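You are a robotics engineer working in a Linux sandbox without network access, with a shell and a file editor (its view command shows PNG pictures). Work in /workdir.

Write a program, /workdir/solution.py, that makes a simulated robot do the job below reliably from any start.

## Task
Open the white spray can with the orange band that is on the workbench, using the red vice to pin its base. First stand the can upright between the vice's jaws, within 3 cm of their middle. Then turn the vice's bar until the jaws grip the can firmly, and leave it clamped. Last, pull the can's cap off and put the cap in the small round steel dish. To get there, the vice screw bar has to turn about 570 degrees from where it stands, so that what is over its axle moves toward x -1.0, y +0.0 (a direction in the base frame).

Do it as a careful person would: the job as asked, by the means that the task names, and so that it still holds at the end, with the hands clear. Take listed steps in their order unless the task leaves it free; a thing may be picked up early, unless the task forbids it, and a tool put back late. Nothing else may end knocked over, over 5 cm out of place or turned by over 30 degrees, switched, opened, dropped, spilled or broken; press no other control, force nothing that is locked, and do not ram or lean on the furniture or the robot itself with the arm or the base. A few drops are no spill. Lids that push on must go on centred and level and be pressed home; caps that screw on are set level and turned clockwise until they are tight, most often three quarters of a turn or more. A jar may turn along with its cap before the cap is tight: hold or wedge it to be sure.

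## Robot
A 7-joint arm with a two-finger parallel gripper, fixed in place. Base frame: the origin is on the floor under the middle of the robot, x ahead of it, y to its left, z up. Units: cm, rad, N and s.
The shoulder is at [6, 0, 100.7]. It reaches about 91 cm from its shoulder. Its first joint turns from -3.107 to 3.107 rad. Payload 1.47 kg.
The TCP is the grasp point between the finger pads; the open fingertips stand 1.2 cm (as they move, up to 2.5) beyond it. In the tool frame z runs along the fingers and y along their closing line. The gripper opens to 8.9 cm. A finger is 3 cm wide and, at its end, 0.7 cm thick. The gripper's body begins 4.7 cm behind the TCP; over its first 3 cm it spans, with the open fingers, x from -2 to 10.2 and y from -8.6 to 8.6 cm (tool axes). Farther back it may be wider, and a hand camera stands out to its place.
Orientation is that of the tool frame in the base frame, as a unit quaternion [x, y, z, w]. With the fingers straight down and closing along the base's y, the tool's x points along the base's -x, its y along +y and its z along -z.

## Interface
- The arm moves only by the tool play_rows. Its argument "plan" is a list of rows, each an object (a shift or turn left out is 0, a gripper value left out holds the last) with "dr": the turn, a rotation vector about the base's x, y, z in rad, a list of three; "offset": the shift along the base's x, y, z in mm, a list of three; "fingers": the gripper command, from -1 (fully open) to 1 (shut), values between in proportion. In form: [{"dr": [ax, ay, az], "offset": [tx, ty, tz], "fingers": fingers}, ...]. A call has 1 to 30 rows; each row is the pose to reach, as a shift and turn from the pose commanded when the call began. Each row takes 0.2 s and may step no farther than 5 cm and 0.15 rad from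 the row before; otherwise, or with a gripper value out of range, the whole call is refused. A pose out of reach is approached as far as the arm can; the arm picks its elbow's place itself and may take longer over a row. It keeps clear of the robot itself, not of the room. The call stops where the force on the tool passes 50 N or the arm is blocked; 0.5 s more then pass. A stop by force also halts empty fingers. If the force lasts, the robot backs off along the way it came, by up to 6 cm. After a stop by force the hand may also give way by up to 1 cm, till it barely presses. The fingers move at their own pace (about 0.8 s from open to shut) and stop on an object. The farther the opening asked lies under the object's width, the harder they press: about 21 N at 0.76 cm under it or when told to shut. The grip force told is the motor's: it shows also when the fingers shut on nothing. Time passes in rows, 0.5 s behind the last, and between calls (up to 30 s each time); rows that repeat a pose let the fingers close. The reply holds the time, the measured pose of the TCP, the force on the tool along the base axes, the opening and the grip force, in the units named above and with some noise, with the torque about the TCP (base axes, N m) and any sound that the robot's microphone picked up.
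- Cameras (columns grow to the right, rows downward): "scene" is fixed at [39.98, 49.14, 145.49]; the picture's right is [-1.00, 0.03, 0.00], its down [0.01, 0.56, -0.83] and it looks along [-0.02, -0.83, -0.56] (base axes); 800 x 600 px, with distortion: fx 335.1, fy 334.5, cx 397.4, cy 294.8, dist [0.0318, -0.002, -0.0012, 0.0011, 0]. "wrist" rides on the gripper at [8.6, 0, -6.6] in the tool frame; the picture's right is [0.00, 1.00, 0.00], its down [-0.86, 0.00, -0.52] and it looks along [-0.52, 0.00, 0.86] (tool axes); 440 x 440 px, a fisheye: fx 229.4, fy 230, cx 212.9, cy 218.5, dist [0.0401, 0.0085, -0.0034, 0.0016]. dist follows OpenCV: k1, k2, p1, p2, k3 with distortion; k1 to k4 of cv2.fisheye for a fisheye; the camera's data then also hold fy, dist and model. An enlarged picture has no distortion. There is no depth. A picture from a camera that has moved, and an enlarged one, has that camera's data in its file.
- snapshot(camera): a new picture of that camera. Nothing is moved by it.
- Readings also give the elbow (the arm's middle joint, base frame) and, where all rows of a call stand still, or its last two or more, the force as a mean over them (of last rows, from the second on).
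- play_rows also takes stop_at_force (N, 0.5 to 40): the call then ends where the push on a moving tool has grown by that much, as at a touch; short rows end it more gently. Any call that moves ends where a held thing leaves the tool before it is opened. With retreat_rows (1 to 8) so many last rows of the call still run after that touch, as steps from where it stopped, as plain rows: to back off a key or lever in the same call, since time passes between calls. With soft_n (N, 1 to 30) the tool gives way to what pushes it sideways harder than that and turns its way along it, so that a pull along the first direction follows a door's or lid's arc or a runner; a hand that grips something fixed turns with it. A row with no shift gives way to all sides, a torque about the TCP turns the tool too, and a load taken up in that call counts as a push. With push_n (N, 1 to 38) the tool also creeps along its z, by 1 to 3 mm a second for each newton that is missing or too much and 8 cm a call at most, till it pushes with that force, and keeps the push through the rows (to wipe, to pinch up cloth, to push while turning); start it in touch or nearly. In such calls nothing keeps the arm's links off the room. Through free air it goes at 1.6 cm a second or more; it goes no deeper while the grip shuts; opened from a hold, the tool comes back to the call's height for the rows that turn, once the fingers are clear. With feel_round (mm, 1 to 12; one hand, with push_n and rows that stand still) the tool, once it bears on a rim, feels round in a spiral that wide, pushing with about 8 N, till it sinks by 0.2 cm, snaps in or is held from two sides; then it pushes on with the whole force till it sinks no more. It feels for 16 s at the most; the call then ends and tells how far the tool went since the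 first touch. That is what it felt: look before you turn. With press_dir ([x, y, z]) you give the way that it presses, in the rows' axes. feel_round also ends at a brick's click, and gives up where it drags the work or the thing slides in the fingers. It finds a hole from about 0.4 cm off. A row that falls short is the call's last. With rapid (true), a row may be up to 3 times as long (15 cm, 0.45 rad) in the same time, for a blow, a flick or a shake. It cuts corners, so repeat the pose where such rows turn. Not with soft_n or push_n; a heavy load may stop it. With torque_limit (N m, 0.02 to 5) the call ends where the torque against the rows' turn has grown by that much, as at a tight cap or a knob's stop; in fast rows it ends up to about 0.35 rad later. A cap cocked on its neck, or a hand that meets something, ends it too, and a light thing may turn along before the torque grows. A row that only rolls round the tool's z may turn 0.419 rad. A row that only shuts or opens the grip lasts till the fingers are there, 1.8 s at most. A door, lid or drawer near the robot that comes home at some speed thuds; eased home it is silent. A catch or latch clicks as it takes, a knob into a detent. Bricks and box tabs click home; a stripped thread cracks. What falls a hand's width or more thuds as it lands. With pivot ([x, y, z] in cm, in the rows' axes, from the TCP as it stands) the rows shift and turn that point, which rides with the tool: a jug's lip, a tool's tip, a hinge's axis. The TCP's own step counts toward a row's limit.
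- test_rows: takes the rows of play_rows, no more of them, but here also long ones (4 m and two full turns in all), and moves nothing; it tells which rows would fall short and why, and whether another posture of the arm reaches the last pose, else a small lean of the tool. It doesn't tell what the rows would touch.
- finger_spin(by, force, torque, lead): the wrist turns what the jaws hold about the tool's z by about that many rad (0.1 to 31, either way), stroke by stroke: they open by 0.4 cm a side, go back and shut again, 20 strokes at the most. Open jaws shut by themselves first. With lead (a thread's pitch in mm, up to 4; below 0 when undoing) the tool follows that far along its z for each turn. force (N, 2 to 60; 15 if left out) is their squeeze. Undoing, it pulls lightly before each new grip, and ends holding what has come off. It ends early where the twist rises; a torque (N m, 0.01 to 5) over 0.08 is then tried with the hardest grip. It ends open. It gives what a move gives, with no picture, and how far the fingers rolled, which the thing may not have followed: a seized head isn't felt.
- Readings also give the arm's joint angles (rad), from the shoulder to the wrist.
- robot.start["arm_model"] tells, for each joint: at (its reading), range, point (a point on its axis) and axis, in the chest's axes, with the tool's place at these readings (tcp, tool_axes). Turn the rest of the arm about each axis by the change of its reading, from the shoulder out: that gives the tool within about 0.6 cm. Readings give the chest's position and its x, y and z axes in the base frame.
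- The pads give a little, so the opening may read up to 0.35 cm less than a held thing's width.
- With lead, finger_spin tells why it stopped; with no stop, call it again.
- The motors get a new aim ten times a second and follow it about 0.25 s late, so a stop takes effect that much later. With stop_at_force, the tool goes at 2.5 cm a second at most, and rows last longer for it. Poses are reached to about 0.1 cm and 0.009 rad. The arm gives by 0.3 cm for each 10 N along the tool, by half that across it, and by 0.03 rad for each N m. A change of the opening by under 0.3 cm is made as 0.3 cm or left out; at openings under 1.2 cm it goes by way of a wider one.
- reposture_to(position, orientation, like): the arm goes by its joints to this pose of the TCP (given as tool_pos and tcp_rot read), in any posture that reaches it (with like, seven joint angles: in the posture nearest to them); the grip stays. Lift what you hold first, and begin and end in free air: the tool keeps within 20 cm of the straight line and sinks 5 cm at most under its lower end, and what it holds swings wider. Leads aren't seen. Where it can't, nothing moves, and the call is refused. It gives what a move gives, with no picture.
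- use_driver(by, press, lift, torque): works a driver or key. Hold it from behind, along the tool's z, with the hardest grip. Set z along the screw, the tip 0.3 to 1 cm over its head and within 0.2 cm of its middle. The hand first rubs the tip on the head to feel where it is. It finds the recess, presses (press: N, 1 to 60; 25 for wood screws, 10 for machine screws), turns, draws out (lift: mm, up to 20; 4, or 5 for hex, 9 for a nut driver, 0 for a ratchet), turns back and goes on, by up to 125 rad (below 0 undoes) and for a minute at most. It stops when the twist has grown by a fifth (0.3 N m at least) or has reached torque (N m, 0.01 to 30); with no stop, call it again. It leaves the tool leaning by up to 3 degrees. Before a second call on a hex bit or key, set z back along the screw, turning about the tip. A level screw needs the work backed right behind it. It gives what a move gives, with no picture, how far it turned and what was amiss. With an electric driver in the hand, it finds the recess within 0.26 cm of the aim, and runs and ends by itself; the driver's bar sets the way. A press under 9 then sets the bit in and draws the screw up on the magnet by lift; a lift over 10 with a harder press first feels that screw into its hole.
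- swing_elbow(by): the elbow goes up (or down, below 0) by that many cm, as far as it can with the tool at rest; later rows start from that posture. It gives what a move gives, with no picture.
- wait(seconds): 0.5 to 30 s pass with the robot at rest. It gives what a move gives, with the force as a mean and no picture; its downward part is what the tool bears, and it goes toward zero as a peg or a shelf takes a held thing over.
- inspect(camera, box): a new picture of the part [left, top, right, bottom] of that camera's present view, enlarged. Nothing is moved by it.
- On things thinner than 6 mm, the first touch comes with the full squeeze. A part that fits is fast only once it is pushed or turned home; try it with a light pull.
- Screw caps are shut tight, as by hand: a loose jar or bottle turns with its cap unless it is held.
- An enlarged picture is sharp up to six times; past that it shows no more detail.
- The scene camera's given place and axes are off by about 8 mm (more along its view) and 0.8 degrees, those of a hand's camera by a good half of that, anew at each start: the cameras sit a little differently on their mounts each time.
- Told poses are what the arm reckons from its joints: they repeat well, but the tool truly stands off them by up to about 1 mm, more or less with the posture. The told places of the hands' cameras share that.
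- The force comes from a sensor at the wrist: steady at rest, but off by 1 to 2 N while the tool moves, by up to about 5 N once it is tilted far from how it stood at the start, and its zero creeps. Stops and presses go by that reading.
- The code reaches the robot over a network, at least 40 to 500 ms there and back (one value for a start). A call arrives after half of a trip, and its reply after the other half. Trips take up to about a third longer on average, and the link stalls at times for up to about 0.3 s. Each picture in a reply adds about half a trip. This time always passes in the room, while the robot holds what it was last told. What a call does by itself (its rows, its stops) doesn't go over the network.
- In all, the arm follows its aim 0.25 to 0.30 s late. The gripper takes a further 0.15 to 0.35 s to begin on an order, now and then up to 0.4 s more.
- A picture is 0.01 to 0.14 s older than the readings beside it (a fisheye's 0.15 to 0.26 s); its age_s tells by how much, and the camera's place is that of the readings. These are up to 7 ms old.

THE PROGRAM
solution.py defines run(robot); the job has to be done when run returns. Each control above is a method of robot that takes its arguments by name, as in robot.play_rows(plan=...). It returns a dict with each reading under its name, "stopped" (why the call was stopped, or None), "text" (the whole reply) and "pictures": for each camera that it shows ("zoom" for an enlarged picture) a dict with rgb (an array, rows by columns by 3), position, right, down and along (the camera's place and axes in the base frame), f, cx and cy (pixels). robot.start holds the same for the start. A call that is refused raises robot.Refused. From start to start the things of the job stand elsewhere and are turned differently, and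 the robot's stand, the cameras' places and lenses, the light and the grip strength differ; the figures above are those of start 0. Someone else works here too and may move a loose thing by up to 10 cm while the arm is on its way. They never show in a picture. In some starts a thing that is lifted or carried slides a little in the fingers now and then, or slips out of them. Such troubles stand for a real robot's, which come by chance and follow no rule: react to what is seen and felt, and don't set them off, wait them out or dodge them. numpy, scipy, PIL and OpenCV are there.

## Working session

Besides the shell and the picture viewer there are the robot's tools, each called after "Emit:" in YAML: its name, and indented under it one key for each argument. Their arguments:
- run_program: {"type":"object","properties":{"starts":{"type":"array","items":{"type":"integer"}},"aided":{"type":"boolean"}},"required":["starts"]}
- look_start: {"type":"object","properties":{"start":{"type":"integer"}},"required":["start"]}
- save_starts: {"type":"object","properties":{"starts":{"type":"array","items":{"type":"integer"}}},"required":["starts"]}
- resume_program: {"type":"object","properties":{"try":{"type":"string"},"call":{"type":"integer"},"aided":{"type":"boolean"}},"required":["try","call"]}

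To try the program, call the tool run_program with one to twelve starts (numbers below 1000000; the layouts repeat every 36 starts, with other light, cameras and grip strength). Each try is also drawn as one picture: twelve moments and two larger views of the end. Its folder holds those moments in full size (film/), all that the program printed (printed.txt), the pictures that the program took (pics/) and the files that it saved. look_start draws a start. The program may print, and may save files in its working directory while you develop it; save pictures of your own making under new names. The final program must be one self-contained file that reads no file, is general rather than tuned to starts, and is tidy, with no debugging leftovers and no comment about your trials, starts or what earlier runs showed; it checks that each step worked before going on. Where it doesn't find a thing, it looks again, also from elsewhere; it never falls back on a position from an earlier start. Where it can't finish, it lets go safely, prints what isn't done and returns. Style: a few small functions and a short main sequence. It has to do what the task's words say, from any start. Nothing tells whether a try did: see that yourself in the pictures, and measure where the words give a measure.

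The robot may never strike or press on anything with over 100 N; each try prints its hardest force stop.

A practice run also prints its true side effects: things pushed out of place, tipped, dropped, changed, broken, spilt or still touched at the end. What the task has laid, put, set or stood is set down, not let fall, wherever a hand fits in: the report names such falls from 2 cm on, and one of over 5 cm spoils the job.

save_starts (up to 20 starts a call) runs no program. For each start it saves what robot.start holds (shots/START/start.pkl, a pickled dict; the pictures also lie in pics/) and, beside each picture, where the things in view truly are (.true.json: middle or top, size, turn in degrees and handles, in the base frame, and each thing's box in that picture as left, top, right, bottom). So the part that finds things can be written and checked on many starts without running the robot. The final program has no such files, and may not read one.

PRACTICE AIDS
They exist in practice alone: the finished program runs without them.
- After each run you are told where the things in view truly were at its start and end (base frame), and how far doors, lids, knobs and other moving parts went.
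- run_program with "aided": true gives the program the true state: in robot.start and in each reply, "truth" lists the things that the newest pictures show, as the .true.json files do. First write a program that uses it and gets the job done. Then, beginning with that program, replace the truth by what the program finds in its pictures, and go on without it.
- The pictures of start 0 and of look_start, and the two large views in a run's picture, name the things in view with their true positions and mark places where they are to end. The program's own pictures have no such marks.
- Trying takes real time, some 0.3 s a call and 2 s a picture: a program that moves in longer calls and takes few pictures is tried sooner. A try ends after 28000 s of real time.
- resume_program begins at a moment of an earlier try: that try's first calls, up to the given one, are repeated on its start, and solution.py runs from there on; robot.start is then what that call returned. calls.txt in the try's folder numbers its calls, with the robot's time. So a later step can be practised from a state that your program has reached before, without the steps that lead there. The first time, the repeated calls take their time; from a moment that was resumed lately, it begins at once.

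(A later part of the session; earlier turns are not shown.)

View /workdir/my/m.png

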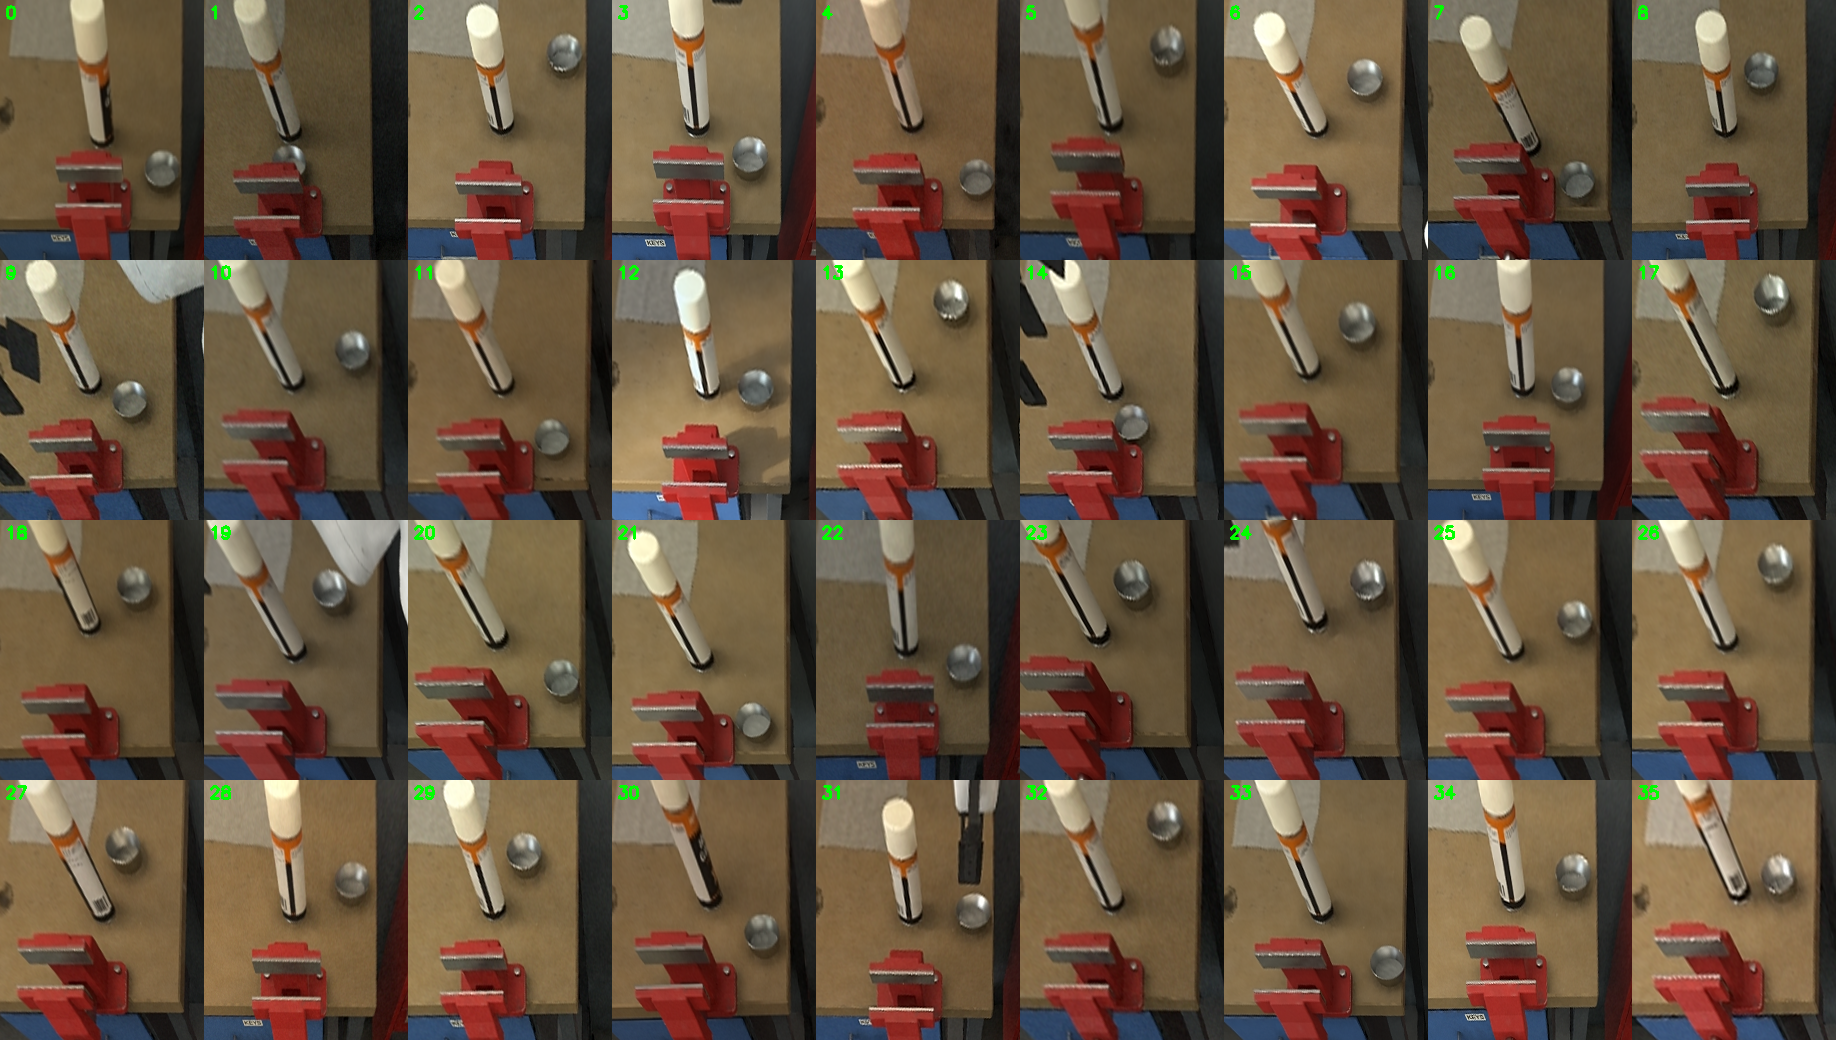

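```bash
cd /workdir && ls && cat lib0.py && cat aided1.py
```

```text
aided1.py
data.py
kin.py
lib0.py
mont.py
my
pics
runs
shots
solution.py
start0
vfit.py
import pickle
import numpy as np
from scipy.spatial.transform import Rotation as Rot

DOWN = Rot.from_quat([0, 1, 0, 0])
def yaw(a): return Rot.from_rotvec([0, 0, a]) * DOWN
def frame(z, x):
    z = np.array(z, float); z /= np.linalg.norm(z); x = np.array(x, float); x -= z * (x @ z); x /= np.linalg.norm(x)
    return Rot.from_matrix(np.column_stack([x, np.cross(z, x), z]))

class Arm:
    def __init__(s, robot):
        s.r = robot; s.last = robot.start; s.shots = []
    @property
    def pos(s): return np.array(s.last['tool_pos'], float)
    @property
    def rot(s): return Rot.from_quat(s.last['tcp_rot'])
    def show(s, tag=''):
        l = s.last
        print(tag, 't', l['t'], 'p', l['tool_pos'], 'q', l['tcp_rot'], 'F', l['wrist_force'], 'T', l['ft_torque'], 'w', l['grip_width'], l['grip_force'], 'J', l['joint angles'], 'stop', l['stopped'])
    def play(s, plan, **kw):
        s.last = s.r.play_rows(plan=plan, **kw); return s.last
    def move(s, pos=None, rot=None, step=3.0, turn=0.12, fingers=None, **kw):
        for _ in range(6):
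            d = np.zeros(3) if pos is None else np.array(pos, float) - s.pos
            w = np.zeros(3) if rot is None else (rot * s.rot.inv()).as_rotvec()
            n = max(1, int(np.ceil(max(np.linalg.norm(d) / step, np.linalg.norm(w) / turn))))
            plan = [dict(offset=(d * 10 * k / n).tolist(), dr=(w * k / n).tolist()) for k in range(1, min(n, 30) + 1)]
            if fingers is not None:
                for p in plan: p['fingers'] = fingers
            s.play(plan, **kw)
            if n <= 30 or s.last['stopped']: break
        return s.last
    def grip(s, f):
        return s.play([dict(fingers=f)])
    def snap(s, cam='wrist', tag=''):
        r = s.r.snapshot(camera=cam)
        p = dict(r['pictures'][cam]); p['tool_pos'] = r.get('tool_pos', s.last['tool_pos']); p['tcp_rot'] = r.get('tcp_rot', s.last['tcp_rot']); p['tag'] = tag; p['cam'] = cam; p['truth'] = r.get('truth')
        s.shots.append(p); return r
    def zoom(s, cam, box, tag=''):
        r = s.r.inspect(camera=cam, box=[int(b) for b in box])
        p = dict(r['pictures']['zoom']); p['tool_pos'] = r.get('tool_pos', s.last['tool_pos']); p['tcp_rot'] = r.get('tcp_rot', s.last['tcp_rot']); p['tag'] = tag; p['cam'] = cam + 'zoom'; p['box'] = box; p['truth'] = r.get('truth')
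        s.shots.append(p); return r
    def save(s):
        pickle.dump(s.shots, open('shots.pkl', 'wb'))
def truth(r):
    t = r['truth']
    if isinstance(t, dict): t = t.get('things', t)
    return {x['name']: x for x in t}

def hand(az, tilt): return Rot.from_euler('ZYX', [az, -tilt, np.pi])
def front(phi):
    return Rot.from_rotvec([0, -phi, 0]) * frame([0, -1, 0], [1, 0, 0])
def proj(p, X):
    d = np.array(X, float) - p['position']; c = np.array([d @ p['right'], d @ p['down'], d @ p['along']])
    return np.array([p['cx'] + p['f'] * c[0] / c[2], p['cy'] + p['f'] * c[1] / c[2]])
KEEP = ('brake cleaner can', 'lid', 'sample dish', 'vice screw bar')
def tr(a, tag, at, half=60):
    u, v = proj(a.r.start['pictures']['scene'], at) if 'scene' in a.r.start['pictures'] else (350, 320)
    u = np.clip(u, half, 799 - half); v = np.clip(v, half, 599 - half)
    t = truth(a.zoom('scene', [u - half, v - half, u + half, v + half], tag))
    print(tag, {k[:6]: (v['centre'], v.get('now', v.get('tilt'))) for k, v in t.items() if k in KEEP})
    return t
def tw(a, tag):
    t = truth(a.snap('wrist', tag))
    print(tag, {k[:6]: (v['centre'], v.get('now', v.get('tilt'))) for k, v in t.items() if k in KEEP})
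    return t
def azim(p): return np.arctan2(p[1], p[0] - 6)
def look_pose(target, dist, az, tilt, side=0):
    R = hand(az, tilt)
    cam = np.array(target, float) - dist * R.apply([-0.516, 0, 0.857])
    return cam - R.apply([8.65, side, -6.63]), R
import pickle
import numpy as np
from scipy.spatial.transform import Rotation as Rot

DOWN = Rot.from_quat([0, 1, 0, 0])
def yaw(a): return Rot.from_rotvec([0, 0, a]) * DOWN
def frame(z, x):
    z = np.array(z, float); z /= np.linalg.norm(z); x = np.array(x, float); x -= z * (x @ z); x /= np.linalg.norm(x)
    return Rot.from_matrix(np.column_stack([x, np.cross(z, x), z]))

class Arm:
    def __init__(s, robot):
        s.r = robot; s.last = robot.start; s.shots = []
    @property
    def pos(s): return np.array(s.last['tool_pos'], float)
    @property
    def rot(s): return Rot.from_quat(s.last['tcp_rot'])
    def show(s, tag=''):
        l = s.last
        print(tag, 't', l['t'], 'p', l['tool_pos'], 'q', l['tcp_rot'], 'F', l['wrist_force'], 'T', l['ft_torque'], 'w', l['grip_width'], l['grip_force'], 'J', l['joint angles'], 'stop', l['stopped'])
    def play(s, plan, **kw):
        s.last = s.r.play_rows(plan=plan, **kw); return s.last
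    def move(s, pos=None, rot=None, step=3.0, turn=0.12, fingers=None, **kw):
        for _ in range(6):
            d = np.zeros(3) if pos is None else np.array(pos, float) - s.pos
            w = np.zeros(3) if rot is None else (rot * s.rot.inv()).as_rotvec()
            n = max(1, int(np.ceil(max(np.linalg.norm(d) / step, np.linalg.norm(w) / turn))))
            plan = [dict(offset=(d * 10 * k / n).tolist(), dr=(w * k / n).tolist()) for k in range(1, min(n, 30) + 1)]
            if fingers is not None:
                for p in plan: p['fingers'] = fingers
            s.play(plan, **kw)
            if n <= 30 or s.last['stopped']: break
        return s.last
    def grip(s, f):
        return s.play([dict(fingers=f)])
    def snap(s, cam='wrist', tag=''):
        r = s.r.snapshot(camera=cam)
        p = dict(r['pictures'][cam]); p['tool_pos'] = r.get('tool_pos', s.last['tool_pos']); p['tcp_rot'] = r.get('tcp_rot', s.last['tcp_rot']); p['tag'] = tag; p['cam'] = cam; p['truth'] = r.get('truth')
        s.shots.append(p); return r
    def zoom(s, cam, box, tag=''):
        r = s.r.inspect(camera=cam, box=[int(b) for b in box])
        p = dict(r['pictures']['zoom']); p['tool_pos'] = r.get('tool_pos', s.last['tool_pos']); p['tcp_rot'] = r.get('tcp_rot', s.last['tcp_rot']); p['tag'] = tag; p['cam'] = cam + 'zoom'; p['box'] = box; p['truth'] = r.get('truth')
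        s.shots.append(p); return r
    def save(s):
        pickle.dump(s.shots, open('shots.pkl', 'wb'))
def truth(r):
    t = r['truth']
    if isinstance(t, dict): t = t.get('things', t)
    return {x['name']: x for x in t}

def hand(az, tilt): return Rot.from_euler('ZYX', [az, -tilt, np.pi])
def front(phi):
    return Rot.from_rotvec([0, -phi, 0]) * frame([0, -1, 0], [1, 0, 0])
def proj(p, X):
    d = np.array(X, float) - p['position']; c = np.array([d @ p['right'], d @ p['down'], d @ p['along']])
    return np.array([p['cx'] + p['f'] * c[0] / c[2], p['cy'] + p['f'] * c[1] / c[2]])
KEEP = ('brake cleaner can', 'lid', 'sample dish', 'vice screw bar')
def tr(a, tag, at, half=60):
    u, v = proj(a.r.start['pictures']['scene'], at) if 'scene' in a.r.start['pictures'] else (350, 320)
    u = np.clip(u, half, 799 - half); v = np.clip(v, half, 599 - half)
    t = truth(a.zoom('scene', [u - half, v - half, u + half, v + half], tag))
    print(tag, {k[:6]: (v['centre'], v.get('now', v.get('tilt'))) for k, v in t.items() if k in KEEP})
    return t
def tw(a, tag):
    t = truth(a.snap('wrist', tag))
    print(tag, {k[:6]: (v['centre'], v.get('now', v.get('tilt'))) for k, v in t.items() if k in KEEP})
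    return t
def azim(p): return np.arctan2(p[1], p[0] - 6)
def look_pose(target, dist, az, tilt, side=0):
    R = hand(az, tilt)
    cam = np.array(target, float) - dist * R.apply([-0.516, 0, 0.857])
    return cam - R.apply([8.65, side, -6.63]), R

import sys
Z = np.array([0, 0, 1.0]); Y = np.array([0, 1.0, 0])
NOTES = []
def note(*x): print(*x); NOTES.append(' '.join(str(v) for v in x))
def roll(a, ang, per, lead=0, **kw):
    n = int(np.ceil(abs(ang) / per)); z = a.rot.apply(Z)
    return a.play([dict(dr=(z * ang * k / n).tolist(), offset=(z * 10 * lead * ang * k / n).tolist()) for k in range(1, n + 1)], **kw)
def survey(a, T, tag):
    a.last = a.r.reposture_to(position=[40, -20, 126], orientation=hand(-0.53, 0.54).as_quat().tolist(), like=[-0.53, -0.53, 0, 1.85, 0, 1.3, 0]); a.show('home')
    see(a, T, tag + '1')
    a.move([36, -38, 124], hand(-0.9, 0.54)); see(a, T, tag + '2')
def see(a, T, tag):
    t = tw(a, tag)
    if 'sample dish' in t and np.linalg.norm(np.subtract(t['sample dish']['centre'], T['sample dish']['centre'])) > 0.5: note('DISH MOVED', tag, a.last['t'], T['sample dish']['centre'], t['sample dish']['centre'])
    k = 'brake cleaner can'
    if k in t and tag[:4] in ('surv', 'vice', 'over', 'near') and np.linalg.norm(np.subtract(t[k]['centre'], T[k]['centre'])) > 0.7: note('CAN MOVED', tag, a.last['t'], T[k]['centre'], t[k]['centre'])
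    T.update(t)

def job(robot, a):
    T = truth(robot.start)
    hub = np.array(T['vice screw bar']['handles'][0])
    mid = np.array([hub[0], hub[1] - 11.3, 94.2]); tilt = 0.54
    survey(a, T, 'survey')
    for az, ti in ((-1.4, 0.54), (0, 0.54), (1.4, 0.54), (0, -0.05)):
        a.move(*look_pose(mid + 5 * Z, 24, az, ti)); a.show('view'); see(a, T, 'vice')
    for attempt in range(5):
        can = np.array(T['brake cleaner can']['centre']); top = np.array([can[0], can[1], 105.6])
        R = hand(azim(can), tilt)
        a.move(*look_pose(top, 19, azim(can), tilt), fingers=-1); a.show('over can')
        see(a, T, 'over can')
        if T['brake cleaner can']['tilt'] > 5: note('CAN LIES', T['brake cleaner can']); survey(a, T, 'lies'); return
        if np.linalg.norm(T['brake cleaner can']['centre'] - can) > 1: continue
        a.move(top + 3.5 * Z, R); see(a, T, 'near can')
        if np.linalg.norm(T['brake cleaner can']['centre'] - can) > 1: continue
        g = top - 3.0 * Z
        a.move(g, R, stop_at_force=5); a.show('down')
        a.grip(1); a.show('grip'); see(a, T, 'gripped')
        a.move(g + 15 * Z, R, step=1.5); a.show('lift')
        if not a.last['stopped']:
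            R = hand(0, tilt)
            a.move([mid[0], mid[1], g[2] + 15], R, step=1.5); a.show('carry')
        if not a.last['stopped']:
            see(a, T, 'carry'); note('held can', np.round(T['lid']['centre'] - a.pos, 1), np.round(T['brake cleaner can']['centre'] - a.pos, 1), T['lid']['tilt'], a.last['grip_width'])
            a.move([mid[0], mid[1], g[2] + 5.5], R, step=0.35, stop_at_force=4); a.show('set')
            if a.last['grip_width'] > 6 and a.last['grip_force'] > 8: break
        note('CAN SLIP', a.last['t'], a.pos, a.last['stopped'][:50])
        a.last = robot.wait(seconds=2); T.update(tr(a, 'slipped', can, 90)); note(can, '->', T['brake cleaner can']['centre'], T['brake cleaner can']['tilt'])
    else:
        return
    a.grip(-1); a.show('open')
    a.move([mid[0], mid[1], 118], R); a.show('up')
    a.move(*look_pose(mid + 17.6 * Z, 19, 0, tilt)); see(a, T, 'stood')
    a.move([mid[0], hub[1] + 14, 118], hand(-1.0, 0.6)); a.show('out')
    a.move(hub + [0, 14, 0], front(np.pi / 2)); a.show('front'); see(a, T, 'front')
    a.move(hub + [0, 5, 0], front(0)); a.show('front')
    turned = -np.radians(65); tight = False; t0 = a.last['ft_torque'][1]; slow = False; held = 0
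    for stroke in range(6):
        roll(a, -np.pi, 0.4); a.show('back')
        a.move(hub + Y * (0.3 - 0.6 * max(turned, 0) / 6.283), None, stop_at_force=5); a.show('in')
        while a.last['joint angles'][6] < 2.8 and turned < 12:
            R0 = a.rot
            if slow:
                if a.last['ft_torque'][1] - t0 > 2.2:
                    a.last = robot.wait(seconds=3); a.show('wait')
                    if a.last['ft_torque'][1] - t0 > 2.0: tight = True; break
                roll(a, 0.035, 0.02)
            else:
                roll(a, min(2.4, 2.85 - a.last['joint angles'][6]), 0.08, 0.6 / 6.283, torque_limit=0.6)
                slow = bool(a.last['stopped'])
            turned += (R0.inv() * a.rot).as_rotvec()[2]; a.show(f'turn {np.degrees(turned):.1f}')
        roll(a, -1.1, 0.2); turned -= 1.1
        a.move(hub + 4 * Y)
        if tight or turned > 10.5: break
    a.move(hub + [0, 14, 0], None); roll(a, 2.5 - a.last['joint angles'][6], 0.4); a.move(hub + [0, 14, 0], front(np.pi / 2)); see(a, T, 'front2')
    note('bar', 4320 - T['vice screw bar']['now'], 'reckoned', round(np.degrees(turned + 1.1)), 'can', np.round(T['brake cleaner can']['centre'] - mid, 1), T['brake cleaner can']['yaw'], T['brake cleaner can']['tilt'])
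    a.move([mid[0], hub[1] + 14, 120], hand(-1.0, 0.6)); a.show('out')
    survey(a, T, 'dish')
    dish = np.array(T['sample dish']['centre'])
    a.move(*look_pose(dish, 30, azim(dish), tilt)); see(a, T, 'dish top')
    a.move([40, -20, 122], hand(-0.5, tilt))
    top = np.array(T['brake cleaner can']['centre']); top[2] = 111.8
    a.move(*look_pose(top, 19, 0, tilt)); see(a, T, 'cap top')
    ct = 0.35; R = hand(0, ct)
    a.move(top + 4 * Z, R); a.show('over cap')
    a.move(top - 0.4 * Z, R, stop_at_force=5); a.grip(1); a.show('grip cap'); see(a, T, 'cap gripped')
    a.move(top + 6 * Z, R, step=0.4); a.show('pulled')
    def lost(tag):
        if a.last['grip_width'] > 6 and a.last['grip_force'] > 8: return False
        note('CAP SLIP', tag, a.last['t'], a.pos); a.last = robot.wait(seconds=3); print(a.last['text']); T.update(tr(a, 'slipped', a.pos, 120)); note(T['lid'], T['sample dish']['centre'])
        a.move(a.pos + 6 * Z, fingers=-1); see(a, T, 'lost'); survey(a, T, 'lost')
        return True
    if lost('pull'): return
    see(a, T, 'pulled')
    for attempt in range(3):
        dish = np.array(T['sample dish']['centre']); az = azim(dish)
        if dish[1] - mid[1] > -24 and abs(dish[0] - mid[0]) < 10: az = -np.pi / 2
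        R = hand(az, ct); side = R.apply(Y)
        if attempt == 0:
            a.move([dish[0], dish[1], 116] + 11 * side, R, step=1.5); a.show('carry cap')
            if lost('carry'): return
        a.move([dish[0], dish[1], 107] + 11 * side, R, step=1.5); a.show('beside')
        if lost('beside'): return
        see(a, T, 'beside')
        if np.linalg.norm(T['sample dish']['centre'] - dish) > 0.5: continue
        a.move([dish[0], dish[1], 107], R, step=1.5)
        if lost('over dish'): return
        a.move([dish[0], dish[1], 96.5], R, step=1.5); a.show('hover')
        if lost('hover'): return
        see(a, T, 'hover')
        if np.linalg.norm(T['sample dish']['centre'] - dish) <= 0.5: break
    note('held cap', np.round(T['lid']['centre'] - a.pos, 1), T['lid']['tilt'], a.last['grip_width'])
    a.move([dish[0], dish[1], 91.5], R, step=0.2, stop_at_force=3); a.show('set cap'); note('set cap z', a.pos[2])
    tr(a, 'set cap', dish, 45)
    a.grip(-0.75); a.move(a.pos + 6 * Z, R, step=1)
    a.move(*look_pose(dish, 30, az, tilt), fingers=-1); see(a, T, 'done'); note('END', np.round(np.subtract(T['lid']['centre'], T['sample dish']['centre']), 1), T['lid']['tilt'])

def run(robot):
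    a = Arm(robot); out = sys.stdout; sys.stdout = open('log.txt', 'w')
    try:
        job(robot, a)
    finally:
        a.save(); sys.stdout.close(); sys.stdout = out; print('\n'.join(NOTES))
```

```bash
cd /workdir && cat data.py && cat vfit.py && cat mont.py && cat kin.py
```

```text
import pickle, glob, numpy as np, json, os
from mont import mont
def runs(pat='runs/009_*'):
    return {d.split('/')[-1]:pickle.load(open(d+'/shots.pkl','rb')) for d in sorted(glob.glob(pat)) if os.path.exists(d+'/shots.pkl')}
def tagged(sh,tag): return [p for p in sh if p['tag']==tag]
def true(p,name):
    for t in p['truth'] or []:
        if t['name']==name: return np.array(t['centre'])
def layout(name):
    s=int(name.split('start')[-1])%36; th={}
    for c in ['wrist','scene']:
        for t in json.load(open(f'/workdir/shots/{s}/pics/000_{c}.true.json'))['things']: th[t['name']]=np.array(t['centre'])
    return th
import cv2
from scipy.spatial.transform import Rotation as Rot
def project(p, X):
    A=np.array([p['right'],p['down'],p['along']]); c=(np.asarray(X,float)-p['position'])@A.T
    if p.get('model')=='fisheye':
        r=np.hypot(c[...,0],c[...,1])+1e-9; th=np.arctan2(r,c[...,2]); k=p['dist']; t2=th*th
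        s=th*(1+t2*(k[0]+t2*(k[1]+t2*(k[2]+t2*k[3]))))/r
    else: s=1/c[...,2]
    return np.stack([p['cx']+p['f']*s*c[...,0],p['cy']+p.get('fy',p['f'])*s*c[...,1]],-1)
def rect(p,o,ex,ey,w,h,res=0.05,grid=True):
    u,v=np.meshgrid(np.arange(w[0],w[1],res),np.arange(h[0],h[1],res))
    X=np.array(o)+u[...,None]*np.array(ex)+v[...,None]*np.array(ey)
    q=project(p,X).astype(np.float32); im=cv2.remap(p['rgb'],q[...,0],q[...,1],cv2.INTER_CUBIC)
    if grid:
        for a in range(int(np.ceil(w[0])),int(w[1])):
            for b in range(int(np.ceil(h[0])),int(h[1])):
                c=(int(round((a-w[0])/res)),int(round((b-h[0])/res)))
                cv2.circle(im,c,2 if a%5==0 and b%5==0 else 1,(0,255,255) if a%5==0 or b%5==0 else (0,160,0),-1)
                if a%5==0 and b%5==0: cv2.putText(im,f'{a},{b}',(c[0]+3,c[1]-3),0,0.4,(255,255,0),1)
    return im
from data import *
from scipy.optimize import least_squares
from scipy.ndimage import map_coordinates, gaussian_filter1d
np.set_printoptions(precision=2,suppress=True,linewidth=200)
def pix(p,X,m):
    A=np.array([p['right'],p['down'],p['along']]); c=(X-p['position'])@A.T-m[:3]; c=c-np.cross(m[3:],c)
    r=np.hypot(c[...,0],c[...,1])+1e-9; th=np.arctan2(r,c[...,2]); k=p['dist']; t2=th*th
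    s=th*(1+t2*(k[0]+t2*(k[1]+t2*(k[2]+t2*k[3]))))/r
    return np.stack([p['cx']+p['f']*s*c[...,0],p['cy']+p['fy']*s*c[...,1]],-1)
def samp(im,q): return map_coordinates(im,[q[...,1],q[...,0]],order=1,mode='nearest')
names='a b L zt W zb A za B C zc'.split()
D0=np.array([4.4,6.0,7.0,6.0,8.0,-5.2,14.2,0.6,15.5,9.5,0.0])
def model(D):
    a,b,L,zt,W,zb,A,za,B,C,zc=D
    E=[((0.5,-a,zt),(6.4,-a,zt),(0,1),7),((0.5,a,zt),(6.4,a,zt),(0,-1),7),((L,-5.5,zt),(L,-4.9,zt),(1,0),3),((L,4.9,zt),(L,5.5,zt),(1,0),3),
       ((4.8,b,zt),(6.4,b,zt),(0,1),3),((6.0,-b,zt),(6.4,-b,zt),(0,-1),2),((W,-13.3,zb),(W,-10.5,zb),(1,0),4),((0.5,-A,za),(3,-A,za),(0,-1),3),((5,-B,zb),(6,-B,zb),(0,-1),2),((2,C,zc),(2.8,C,zc),(0,1),2)]
    P=np.vstack([np.linspace(e[0],e[1],e[3]) for e in E]); N=np.vstack([[(*e[2],0)]*e[3] for e in E]); I=np.concatenate([[i]*e[3] for i,e in enumerate(E)])
    return np.vstack([P,P*[-1,1,1]]),np.vstack([N,N*[-1,1,1]]),np.r_[I,I]
def edges(p,P,N,m,reach):
    if 'lin' not in p:
        f=p['rgb'].astype(np.float32); p['lin']=cv2.GaussianBlur(f[...,0]-f[...,1],(0,0),0.7); g=cv2.GaussianBlur(f,(0,0),0.7)+8; p['red']=np.log(g[...,0]/g[...,1])
    s=np.arange(-reach,reach+1e-6,0.02); prof=samp(p['lin'],pix(p,P[:,None]+s[:,None]*N[:,None],m))
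    g=-gaussian_filter1d(prof,3,axis=1,order=1,mode='nearest'); k=g.argmax(1); X=P+s[k][:,None]*N
    ok=(samp(p['red'],pix(p,X-0.35*N,m))>0.6)&(samp(p['red'],pix(p,X+0.35*N,m))<0.5)&(k>3)&(k<len(s)-4)
    q=pix(p,X,m); t=pix(p,X+0.1*np.cross(N,[0,0,1]),m)-q; n=np.stack([-t[:,1],t[:,0]],1); n/=np.linalg.norm(n,axis=1)[:,None]
    n*=np.sign(((pix(p,X+0.1*N,m)-q)*n).sum(1))[:,None]
    return q,n,ok
PRI=np.array([0.5]*3+[0.008]*3)
def fit(views,v0,D,fixed=False,use=None):
    x=np.r_[v0,np.zeros(6)]; P,N,I=model(D)
    for reach in (2,1,0.5,0.4):
        E=[edges(p,P+x[:3],N,x[3:],reach) for p in views]
        if use is not None: E=[(q,n,ok&np.isin(I,use)) for q,n,ok in E]
        def res(x,P=P): return np.concatenate([((pix(p,P+x[:3],x[3:])-q)*n).sum(1)[ok] for p,(q,n,ok) in zip(views,E)]+[0.5*x[3:]/PRI])
        if fixed: r=least_squares(lambda m:res(np.r_[v0,m]),x[3:],loss='cauchy',f_scale=2*reach,x_scale=PRI); x=np.r_[v0,r.x]
        else: r=least_squares(res,x,loss='cauchy',f_scale=2*reach,x_scale=np.r_[1,1,1,PRI]); x=r.x
    return x,r.fun[:-6],res,np.concatenate([I[e[2]] for e in E])
if __name__=='__main__':
    R={**runs('runs/006_*'),**runs('runs/009_*')}
    V={k:tagged(sh,'vice')+tagged(sh,'survey1')+tagged(sh,'home') for k,sh in R.items()}; T={k:layout(k)['vice jaw']+[0,-3.4,-0.8] for k in R}
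    D=D0.copy()
    for it in range(3):
        F={k:fit(V[k],T[k],D,True) for k in R}
        def tot(y):
            P=model(y[:11])[0]
            return np.concatenate([F[k][2](np.r_[T[k],y[11+6*i:17+6*i]],P) for i,k in enumerate(R)]+[y[:11]-D0])
        r=least_squares(tot,np.concatenate([D]+[F[k][0][3:] for k in R]),loss='cauchy',f_scale=0.6,x_scale='jac',max_nfev=15); D=r.x[:11]; print(dict(zip(names,D.round(2).tolist())),np.median(abs(r.fun)))
    al=[];ai=[]
    for k in R:
        x,f,_,I=fit(V[k],T[k]+[0.7,-0.7,0.5],D); print(k,x[:3]-T[k],x[3:6],np.degrees(x[6:]),len(f),np.median(f).round(2),np.median(abs(f-np.median(f))).round(2),(abs(f)>1).mean().round(2)); al.append(f);ai.append(I)
    al=np.concatenate(al);ai=np.concatenate(ai)
    for i in range(10): print(i,(ai==i).sum(),np.percentile(al[ai==i],[5,25,50,75,95]))
    np.save('my/D.npy',D)
import sys, pickle, numpy as np, cv2
def mont(ims, cols, name, size=None, labels=None):
    out=[]
    for i,im in enumerate(ims):
        im=cv2.cvtColor(np.ascontiguousarray(im),cv2.COLOR_RGB2BGR)
        if size:
            s=min(size[0]/im.shape[1],size[1]/im.shape[0]); im=cv2.resize(im,None,fx=s,fy=s,interpolation=cv2.INTER_CUBIC if s>1 else cv2.INTER_AREA)
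            c=np.zeros((size[1],size[0],3),np.uint8); c[:im.shape[0],:im.shape[1]]=im[:size[1],:size[0]]; im=c
        if labels: cv2.putText(im,str(labels[i]),(5,18),0,0.55,(0,255,0),2)
        out.append(im)
    while len(out)%cols: out.append(np.zeros_like(out[0]))
    cv2.imwrite(name,np.vstack([np.hstack(out[i:i+cols]) for i in range(0,len(out),cols)]))
if __name__=='__main__':
    sh=pickle.load(open(sys.argv[1]+'/shots.pkl','rb'))
    cols=int(sys.argv[2]); sz=int(sys.argv[3])
    idx=[int(x) for x in sys.argv[4:]] or range(len(sh))
    mont([sh[i]['rgb'] for i in idx],cols,'my/m.png',(sz,sz),[f"{i} {sh[i]['tag']}" for i in idx])
import pickle, numpy as np
from scipy.spatial.transform import Rotation as Rot
from scipy.optimize import least_squares
M=pickle.load(open('/workdir/shots/0/start.pkl','rb'))['arm_model']
def fk(q):
    T=np.eye(4)
    for i in range(7):
        R=Rot.from_rotvec(np.array(M['axis'][i])*(q[i]-M['at'][i])).as_matrix(); p=np.array(M['point'][i])
        A=np.eye(4); A[:3,:3]=R; A[:3,3]=p-R@p; T=T@A
    return T[:3,:3]@M['tcp']+T[:3,3]+[0,0,100.7], Rot.from_matrix(T[:3,:3]@np.array(M['tool_axes']).T)
def ik(p,R,q0):
    q0=np.array(q0,float)
    def f(q):
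        a,b=fk(q); return np.r_[a-p,30*(b*R.inv()).as_rotvec(),0.01*(q-q0),0.3*(q[2]-q0[2])]
    r=least_squares(f,q0,bounds=np.array(M['range']).T); return r.x,np.linalg.norm(r.fun[:6])
def hand(az,tilt): return Rot.from_euler('ZYX',[az,-tilt,np.pi])
if __name__=='__main__':
    np.set_printoptions(precision=2,suppress=True)
    print(hand(0.3,0.5).as_matrix())
    for p,az,t in [((38,-22,125),-0.6,30),((40,-20,128),-0.53,30),((47,-1.4,109),0,30),((47,-1.4,109),0,45),((55.4,-45.7,116),-0.75,30),((29.4,-16.3,93),-0.6,20),((29.4,-16.3,93),-1.6,20),((44.5,-57.4,100),-0.98,20)]:
        print(p,az,t,*ik(np.array(p),hand(az,np.radians(t)),[az,0,0,1.5,0,1.5,0]))
    for p in [(47,20,92.6),(57,10,92.6),(47,0,92.6),(52,5,92.6)]:
        print(p,*ik(np.array(p),hand(-np.pi/2,np.pi/2),[0.6,0.7,0,1.7,-1.2,2,2]))
```

```bash
cd /workdir && ls runs && nproc && python3 mont.py runs/009_start48 6 330
```

```text
003_start0
004_start0
005_start0
006_start0
006_start19
006_start3
006_start30
007_start19
008_start19
009_start37
009_start38
009_start40
009_start41
009_start43
009_start44
009_start46
009_start47
009_start48
009_start53
2
```

View /workdir/my/m.png

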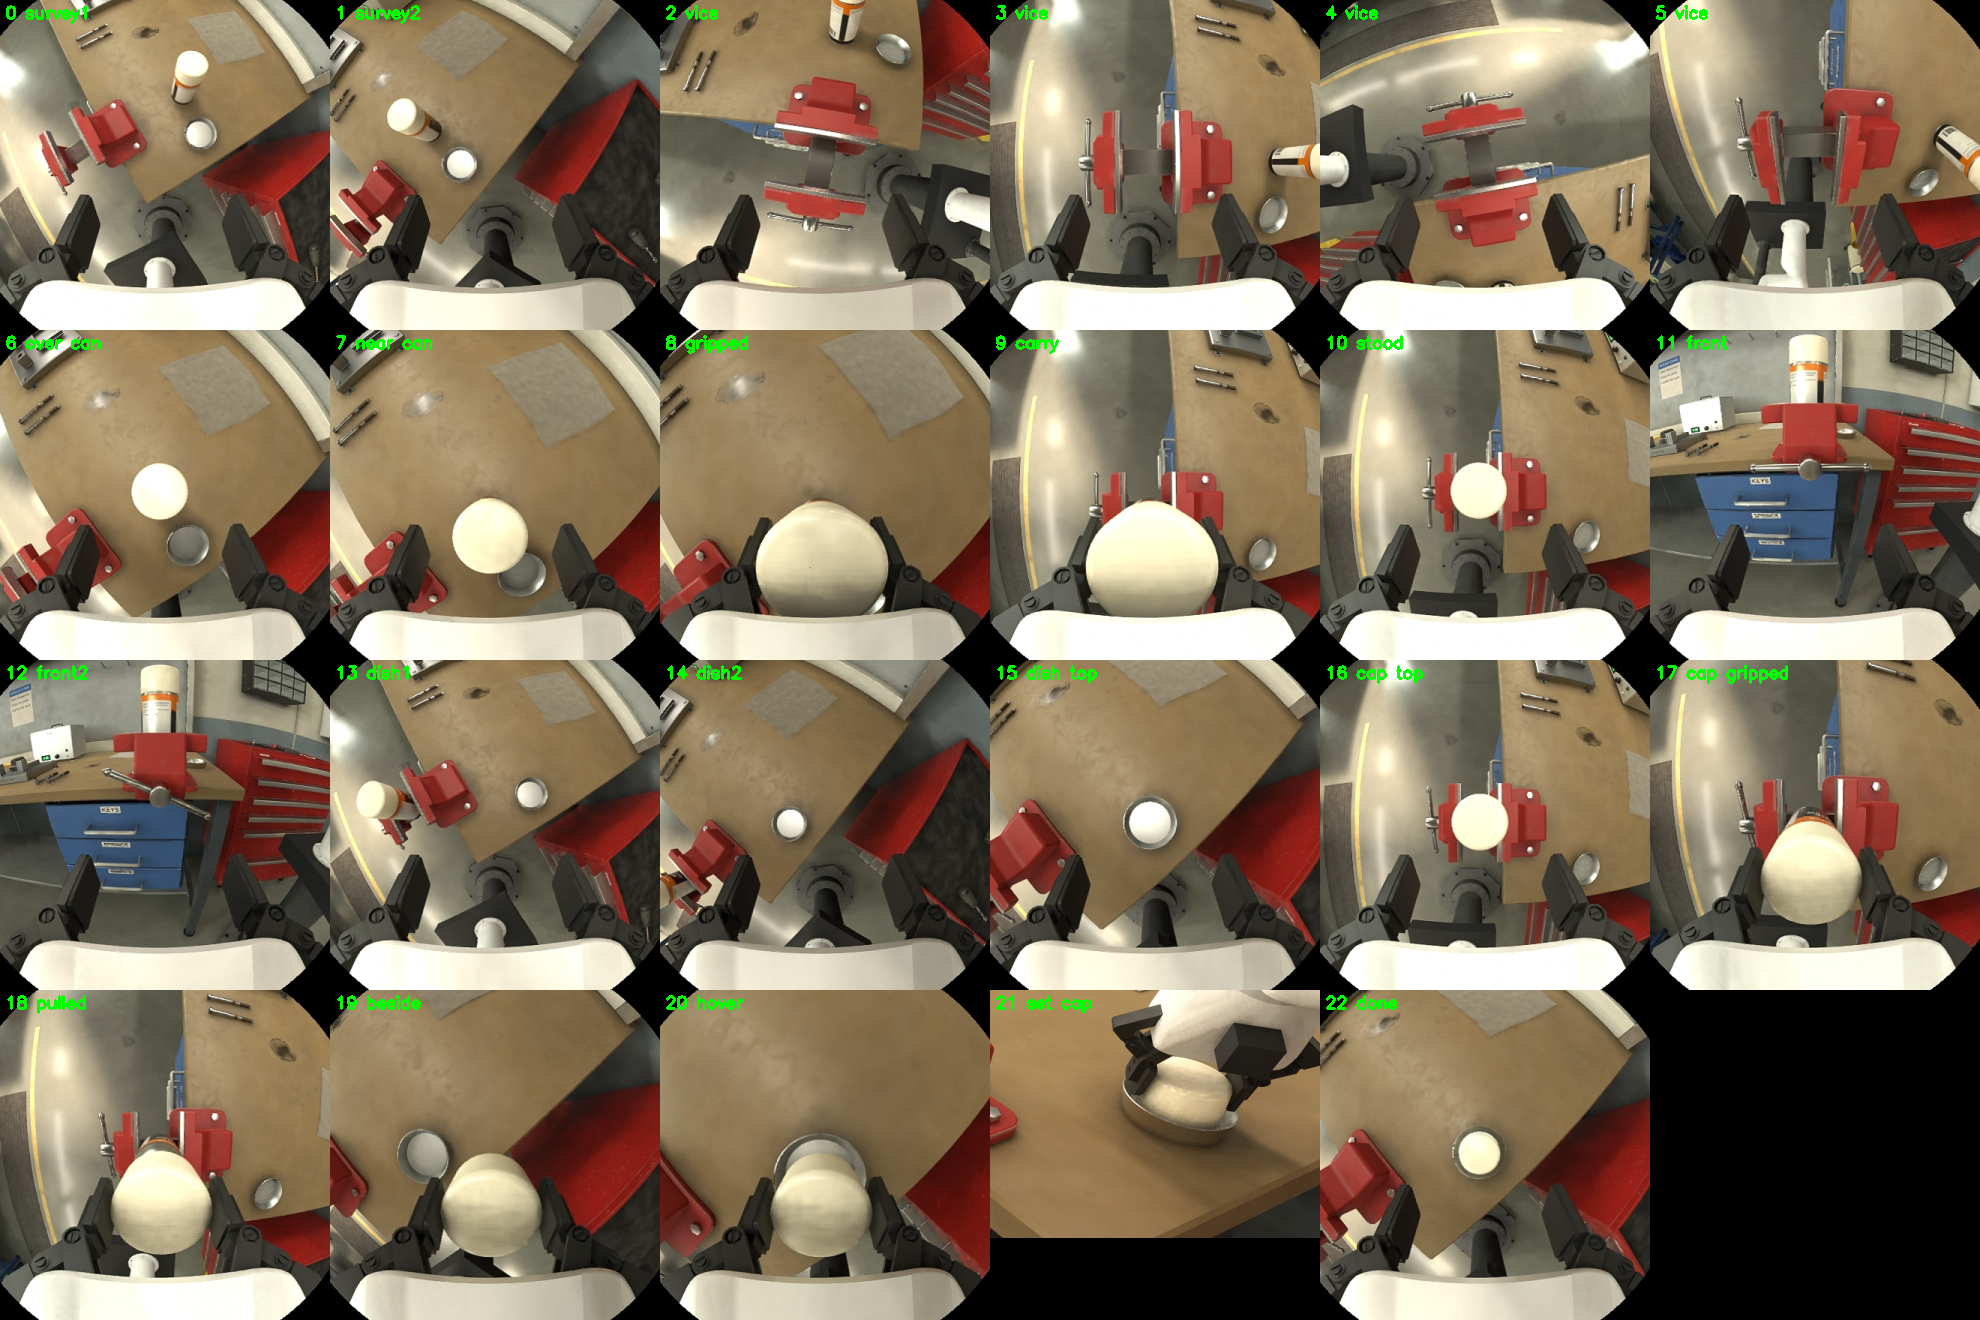

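```bash
cd /workdir && ls runs/009_start48 runs/009_start48/pics | head -30 && cat runs/009_start48/pics/$(ls runs/009_start48/pics | grep json | sed -n 4p) | head -c 900; echo; cat runs/009_start44/printed.txt; grep -n "left the tool" runs/009_start44/log.txt runs/006_start0/printed.txt | cut -c1-330; python3 -c "
import pickle; s=pickle.load(open('shots/0/start.pkl','rb')); print(s.keys()); print(s['arm_model']); print({k:v for k,v in s['pictures']['wrist'].items() if k!='rgb'})"
```

```text
runs/009_start48:
calls.txt
film
film.png
log.txt
pics
printed.txt
shots.pkl
solution.py

runs/009_start48/pics:
000_scene.json
000_scene.png
000_wrist.json
000_wrist.png
002_wrist.json
002_wrist.png
005_wrist.json
005_wrist.png
007_wrist.json
007_wrist.png
010_wrist.json
010_wrist.png
012_wrist.json
012_wrist.png
015_wrist.json
015_wrist.png
017_wrist.json
017_wrist.png
020_wrist.json
{"position": [38.47, -41.07, 134.22], "right": [-0.7838, -0.621, 0.0014], "down": [-0.621, 0.7838, 0.0018], "along": [-0.0022, 0.0006, -1.0], "f": 229.4, "cx": 212.9, "cy": 218.5, "fy": 230.0, "dist": [0.0401, 0.0085, -0.0034, 0.0016], "model": "fisheye", "age_s": 0.227}
CAN SLIP 35.3 [ 52.03  -6.6  117.74] stopped in row 22: the held thing left the tool; t
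[ 52.  -38.   96.1] -> [52.5, -31.1, 96.1] 0
CAN SLIP 49.0 [ 52.5  -31.07 112.94] stopped in row 7: the held thing left the tool; th
[ 52.5 -31.1  96.1] -> [52.6, -31.1, 96.1] 0
held can [ 0.  -0.   0.7] [ 0.1 -0.  -6.5] 0 6.55
bar 566.1999999999998 reckoned 566 can [ 0.  -0.3  8.1] 63.0 0
held cap [-0.1  0.1 -1.9] 0 6.52
set cap z 92.55
END [-0.2  0.1  1.6] 0
runs/009_start44/log.txt:19:carry t 35.3 p [52.03, -6.6, 117.74] q [0.964, -0.004, 0.266, 0.002] F [-0.3, 0.4, 0.4] T [-0.05, -0.01, -0.03] w 1.48 0.1 J [0.424, -0.487, -0.456, 2.056, -0.229, 0.991, 0.038] stop stopped in row 22: the held thing left the tool; the commanded pose is now the measured one
runs/009_start44/log.txt:20:CAN SLIP 35.3 [ 52.03  -6.6  117.74] stopped in row 22: the held thing left the tool; t
runs/009_start44/log.txt:29:lift t 49.0 p [52.5, -31.07, 112.94] q [0.922, -0.28, 0.257, 0.078] F [-0.1, 0.1, 0.3] T [0.01, 0.01, 0.0] w 0.4 2.1 J [0.234, -0.176, -0.761, 1.923, -0.195, 0.808, 0.133] stop stopped in row 7: the held thing left the tool; the commanded pose is now the measured one
runs/009_start44/log.txt:30:CAN SLIP 49.0 [ 52.5  -31.07 112.94] stopped in row 7: the held thing left the tool; th
runs/006_start0/printed.txt:15:lift t 25.8 p [51.44, -34.35, 109.9] q [0.917, -0.306, 0.243, 0.083] F [0.2, -0.1, 0.4] T [0.01, 0.05, 0.01] w 5.32 1.6 J [0.0, -0.091, -0.623, 1.944, -0.087, 0.752, 0.058] stop stopped in row 6: the held thing left the tool; the commanded pose is now the measured one
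runs/006_start0/printed.txt:28:stopped in row 6: the held thing left the tool; the commanded pose is now the measured one
dict_keys(['stopped', 'text', 't', 'tool_pos', 'tcp_rot', 'wrist_force', 'ft_torque', 'grip_width', 'grip_force', 'joint angles', 'elbow', 'chest position', 'chest axes', 'pictures', 'arm_model'])
{'at': [-1.00845, -0.37158, -0.00489, 1.45386, -0.00227, 2.05984, 2.12895], 'range': [[-3.05433, 3.05433], [-2.02458, 2.05949], [-3.05433, 3.05433], [-0.05236, 3.15905], [-3.05433, 3.05433], [-1.65806, 3.10669], [-3.05433, 3.05433]], 'point': [[6.0, 0.0, 0.0], [6.0, 0.0, 0.0], [0.33, 9.0, 27.3], [2.92, 4.85, 29.21], [16.97, -17.75, 52.12], [16.97, -17.75, 52.12], [20.98, -24.2, 42.42]], 'axis': [[0.0, 0.0, 1.0], [0.846, 0.5332, 0.0], [-0.1936, 0.3071, 0.9318], [0.8484, 0.5294, 0.0018], [0.4668, -0.7497, 0.4692], [0.849, 0.5284, -0.0002], [-0.0005, 0.0003, -1.0]], 'slides': [False, False, False, False, False, False, False], 'tcp': [20.97, -24.19, 27.44], 'tool_axes': [[-1.0, 0.0013, 0.0005], [0.0013, 1.0, 0.0003], [-0.0005, 0.0003, -1.0]]}
{'position': array([ 12.33, -24.2 , 134.76]), 'right': array([ 3.e-04,  1.e+00, -4.e-04]), 'down': array([ 8.570e-01, -1.000e-04,  5.154e-01]), 'along': array([ 5.154e-01, -5.000e-04, -8.570e-01]), 'f': 229.4, 'cx': 212.9, 'cy': 218.5, 'fy': 230.0, 'dist': array([ 0.0401,  0.0085, -0.0034,  0.0016]), 'model': 'fisheye', 'age_s': 0.21}
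```

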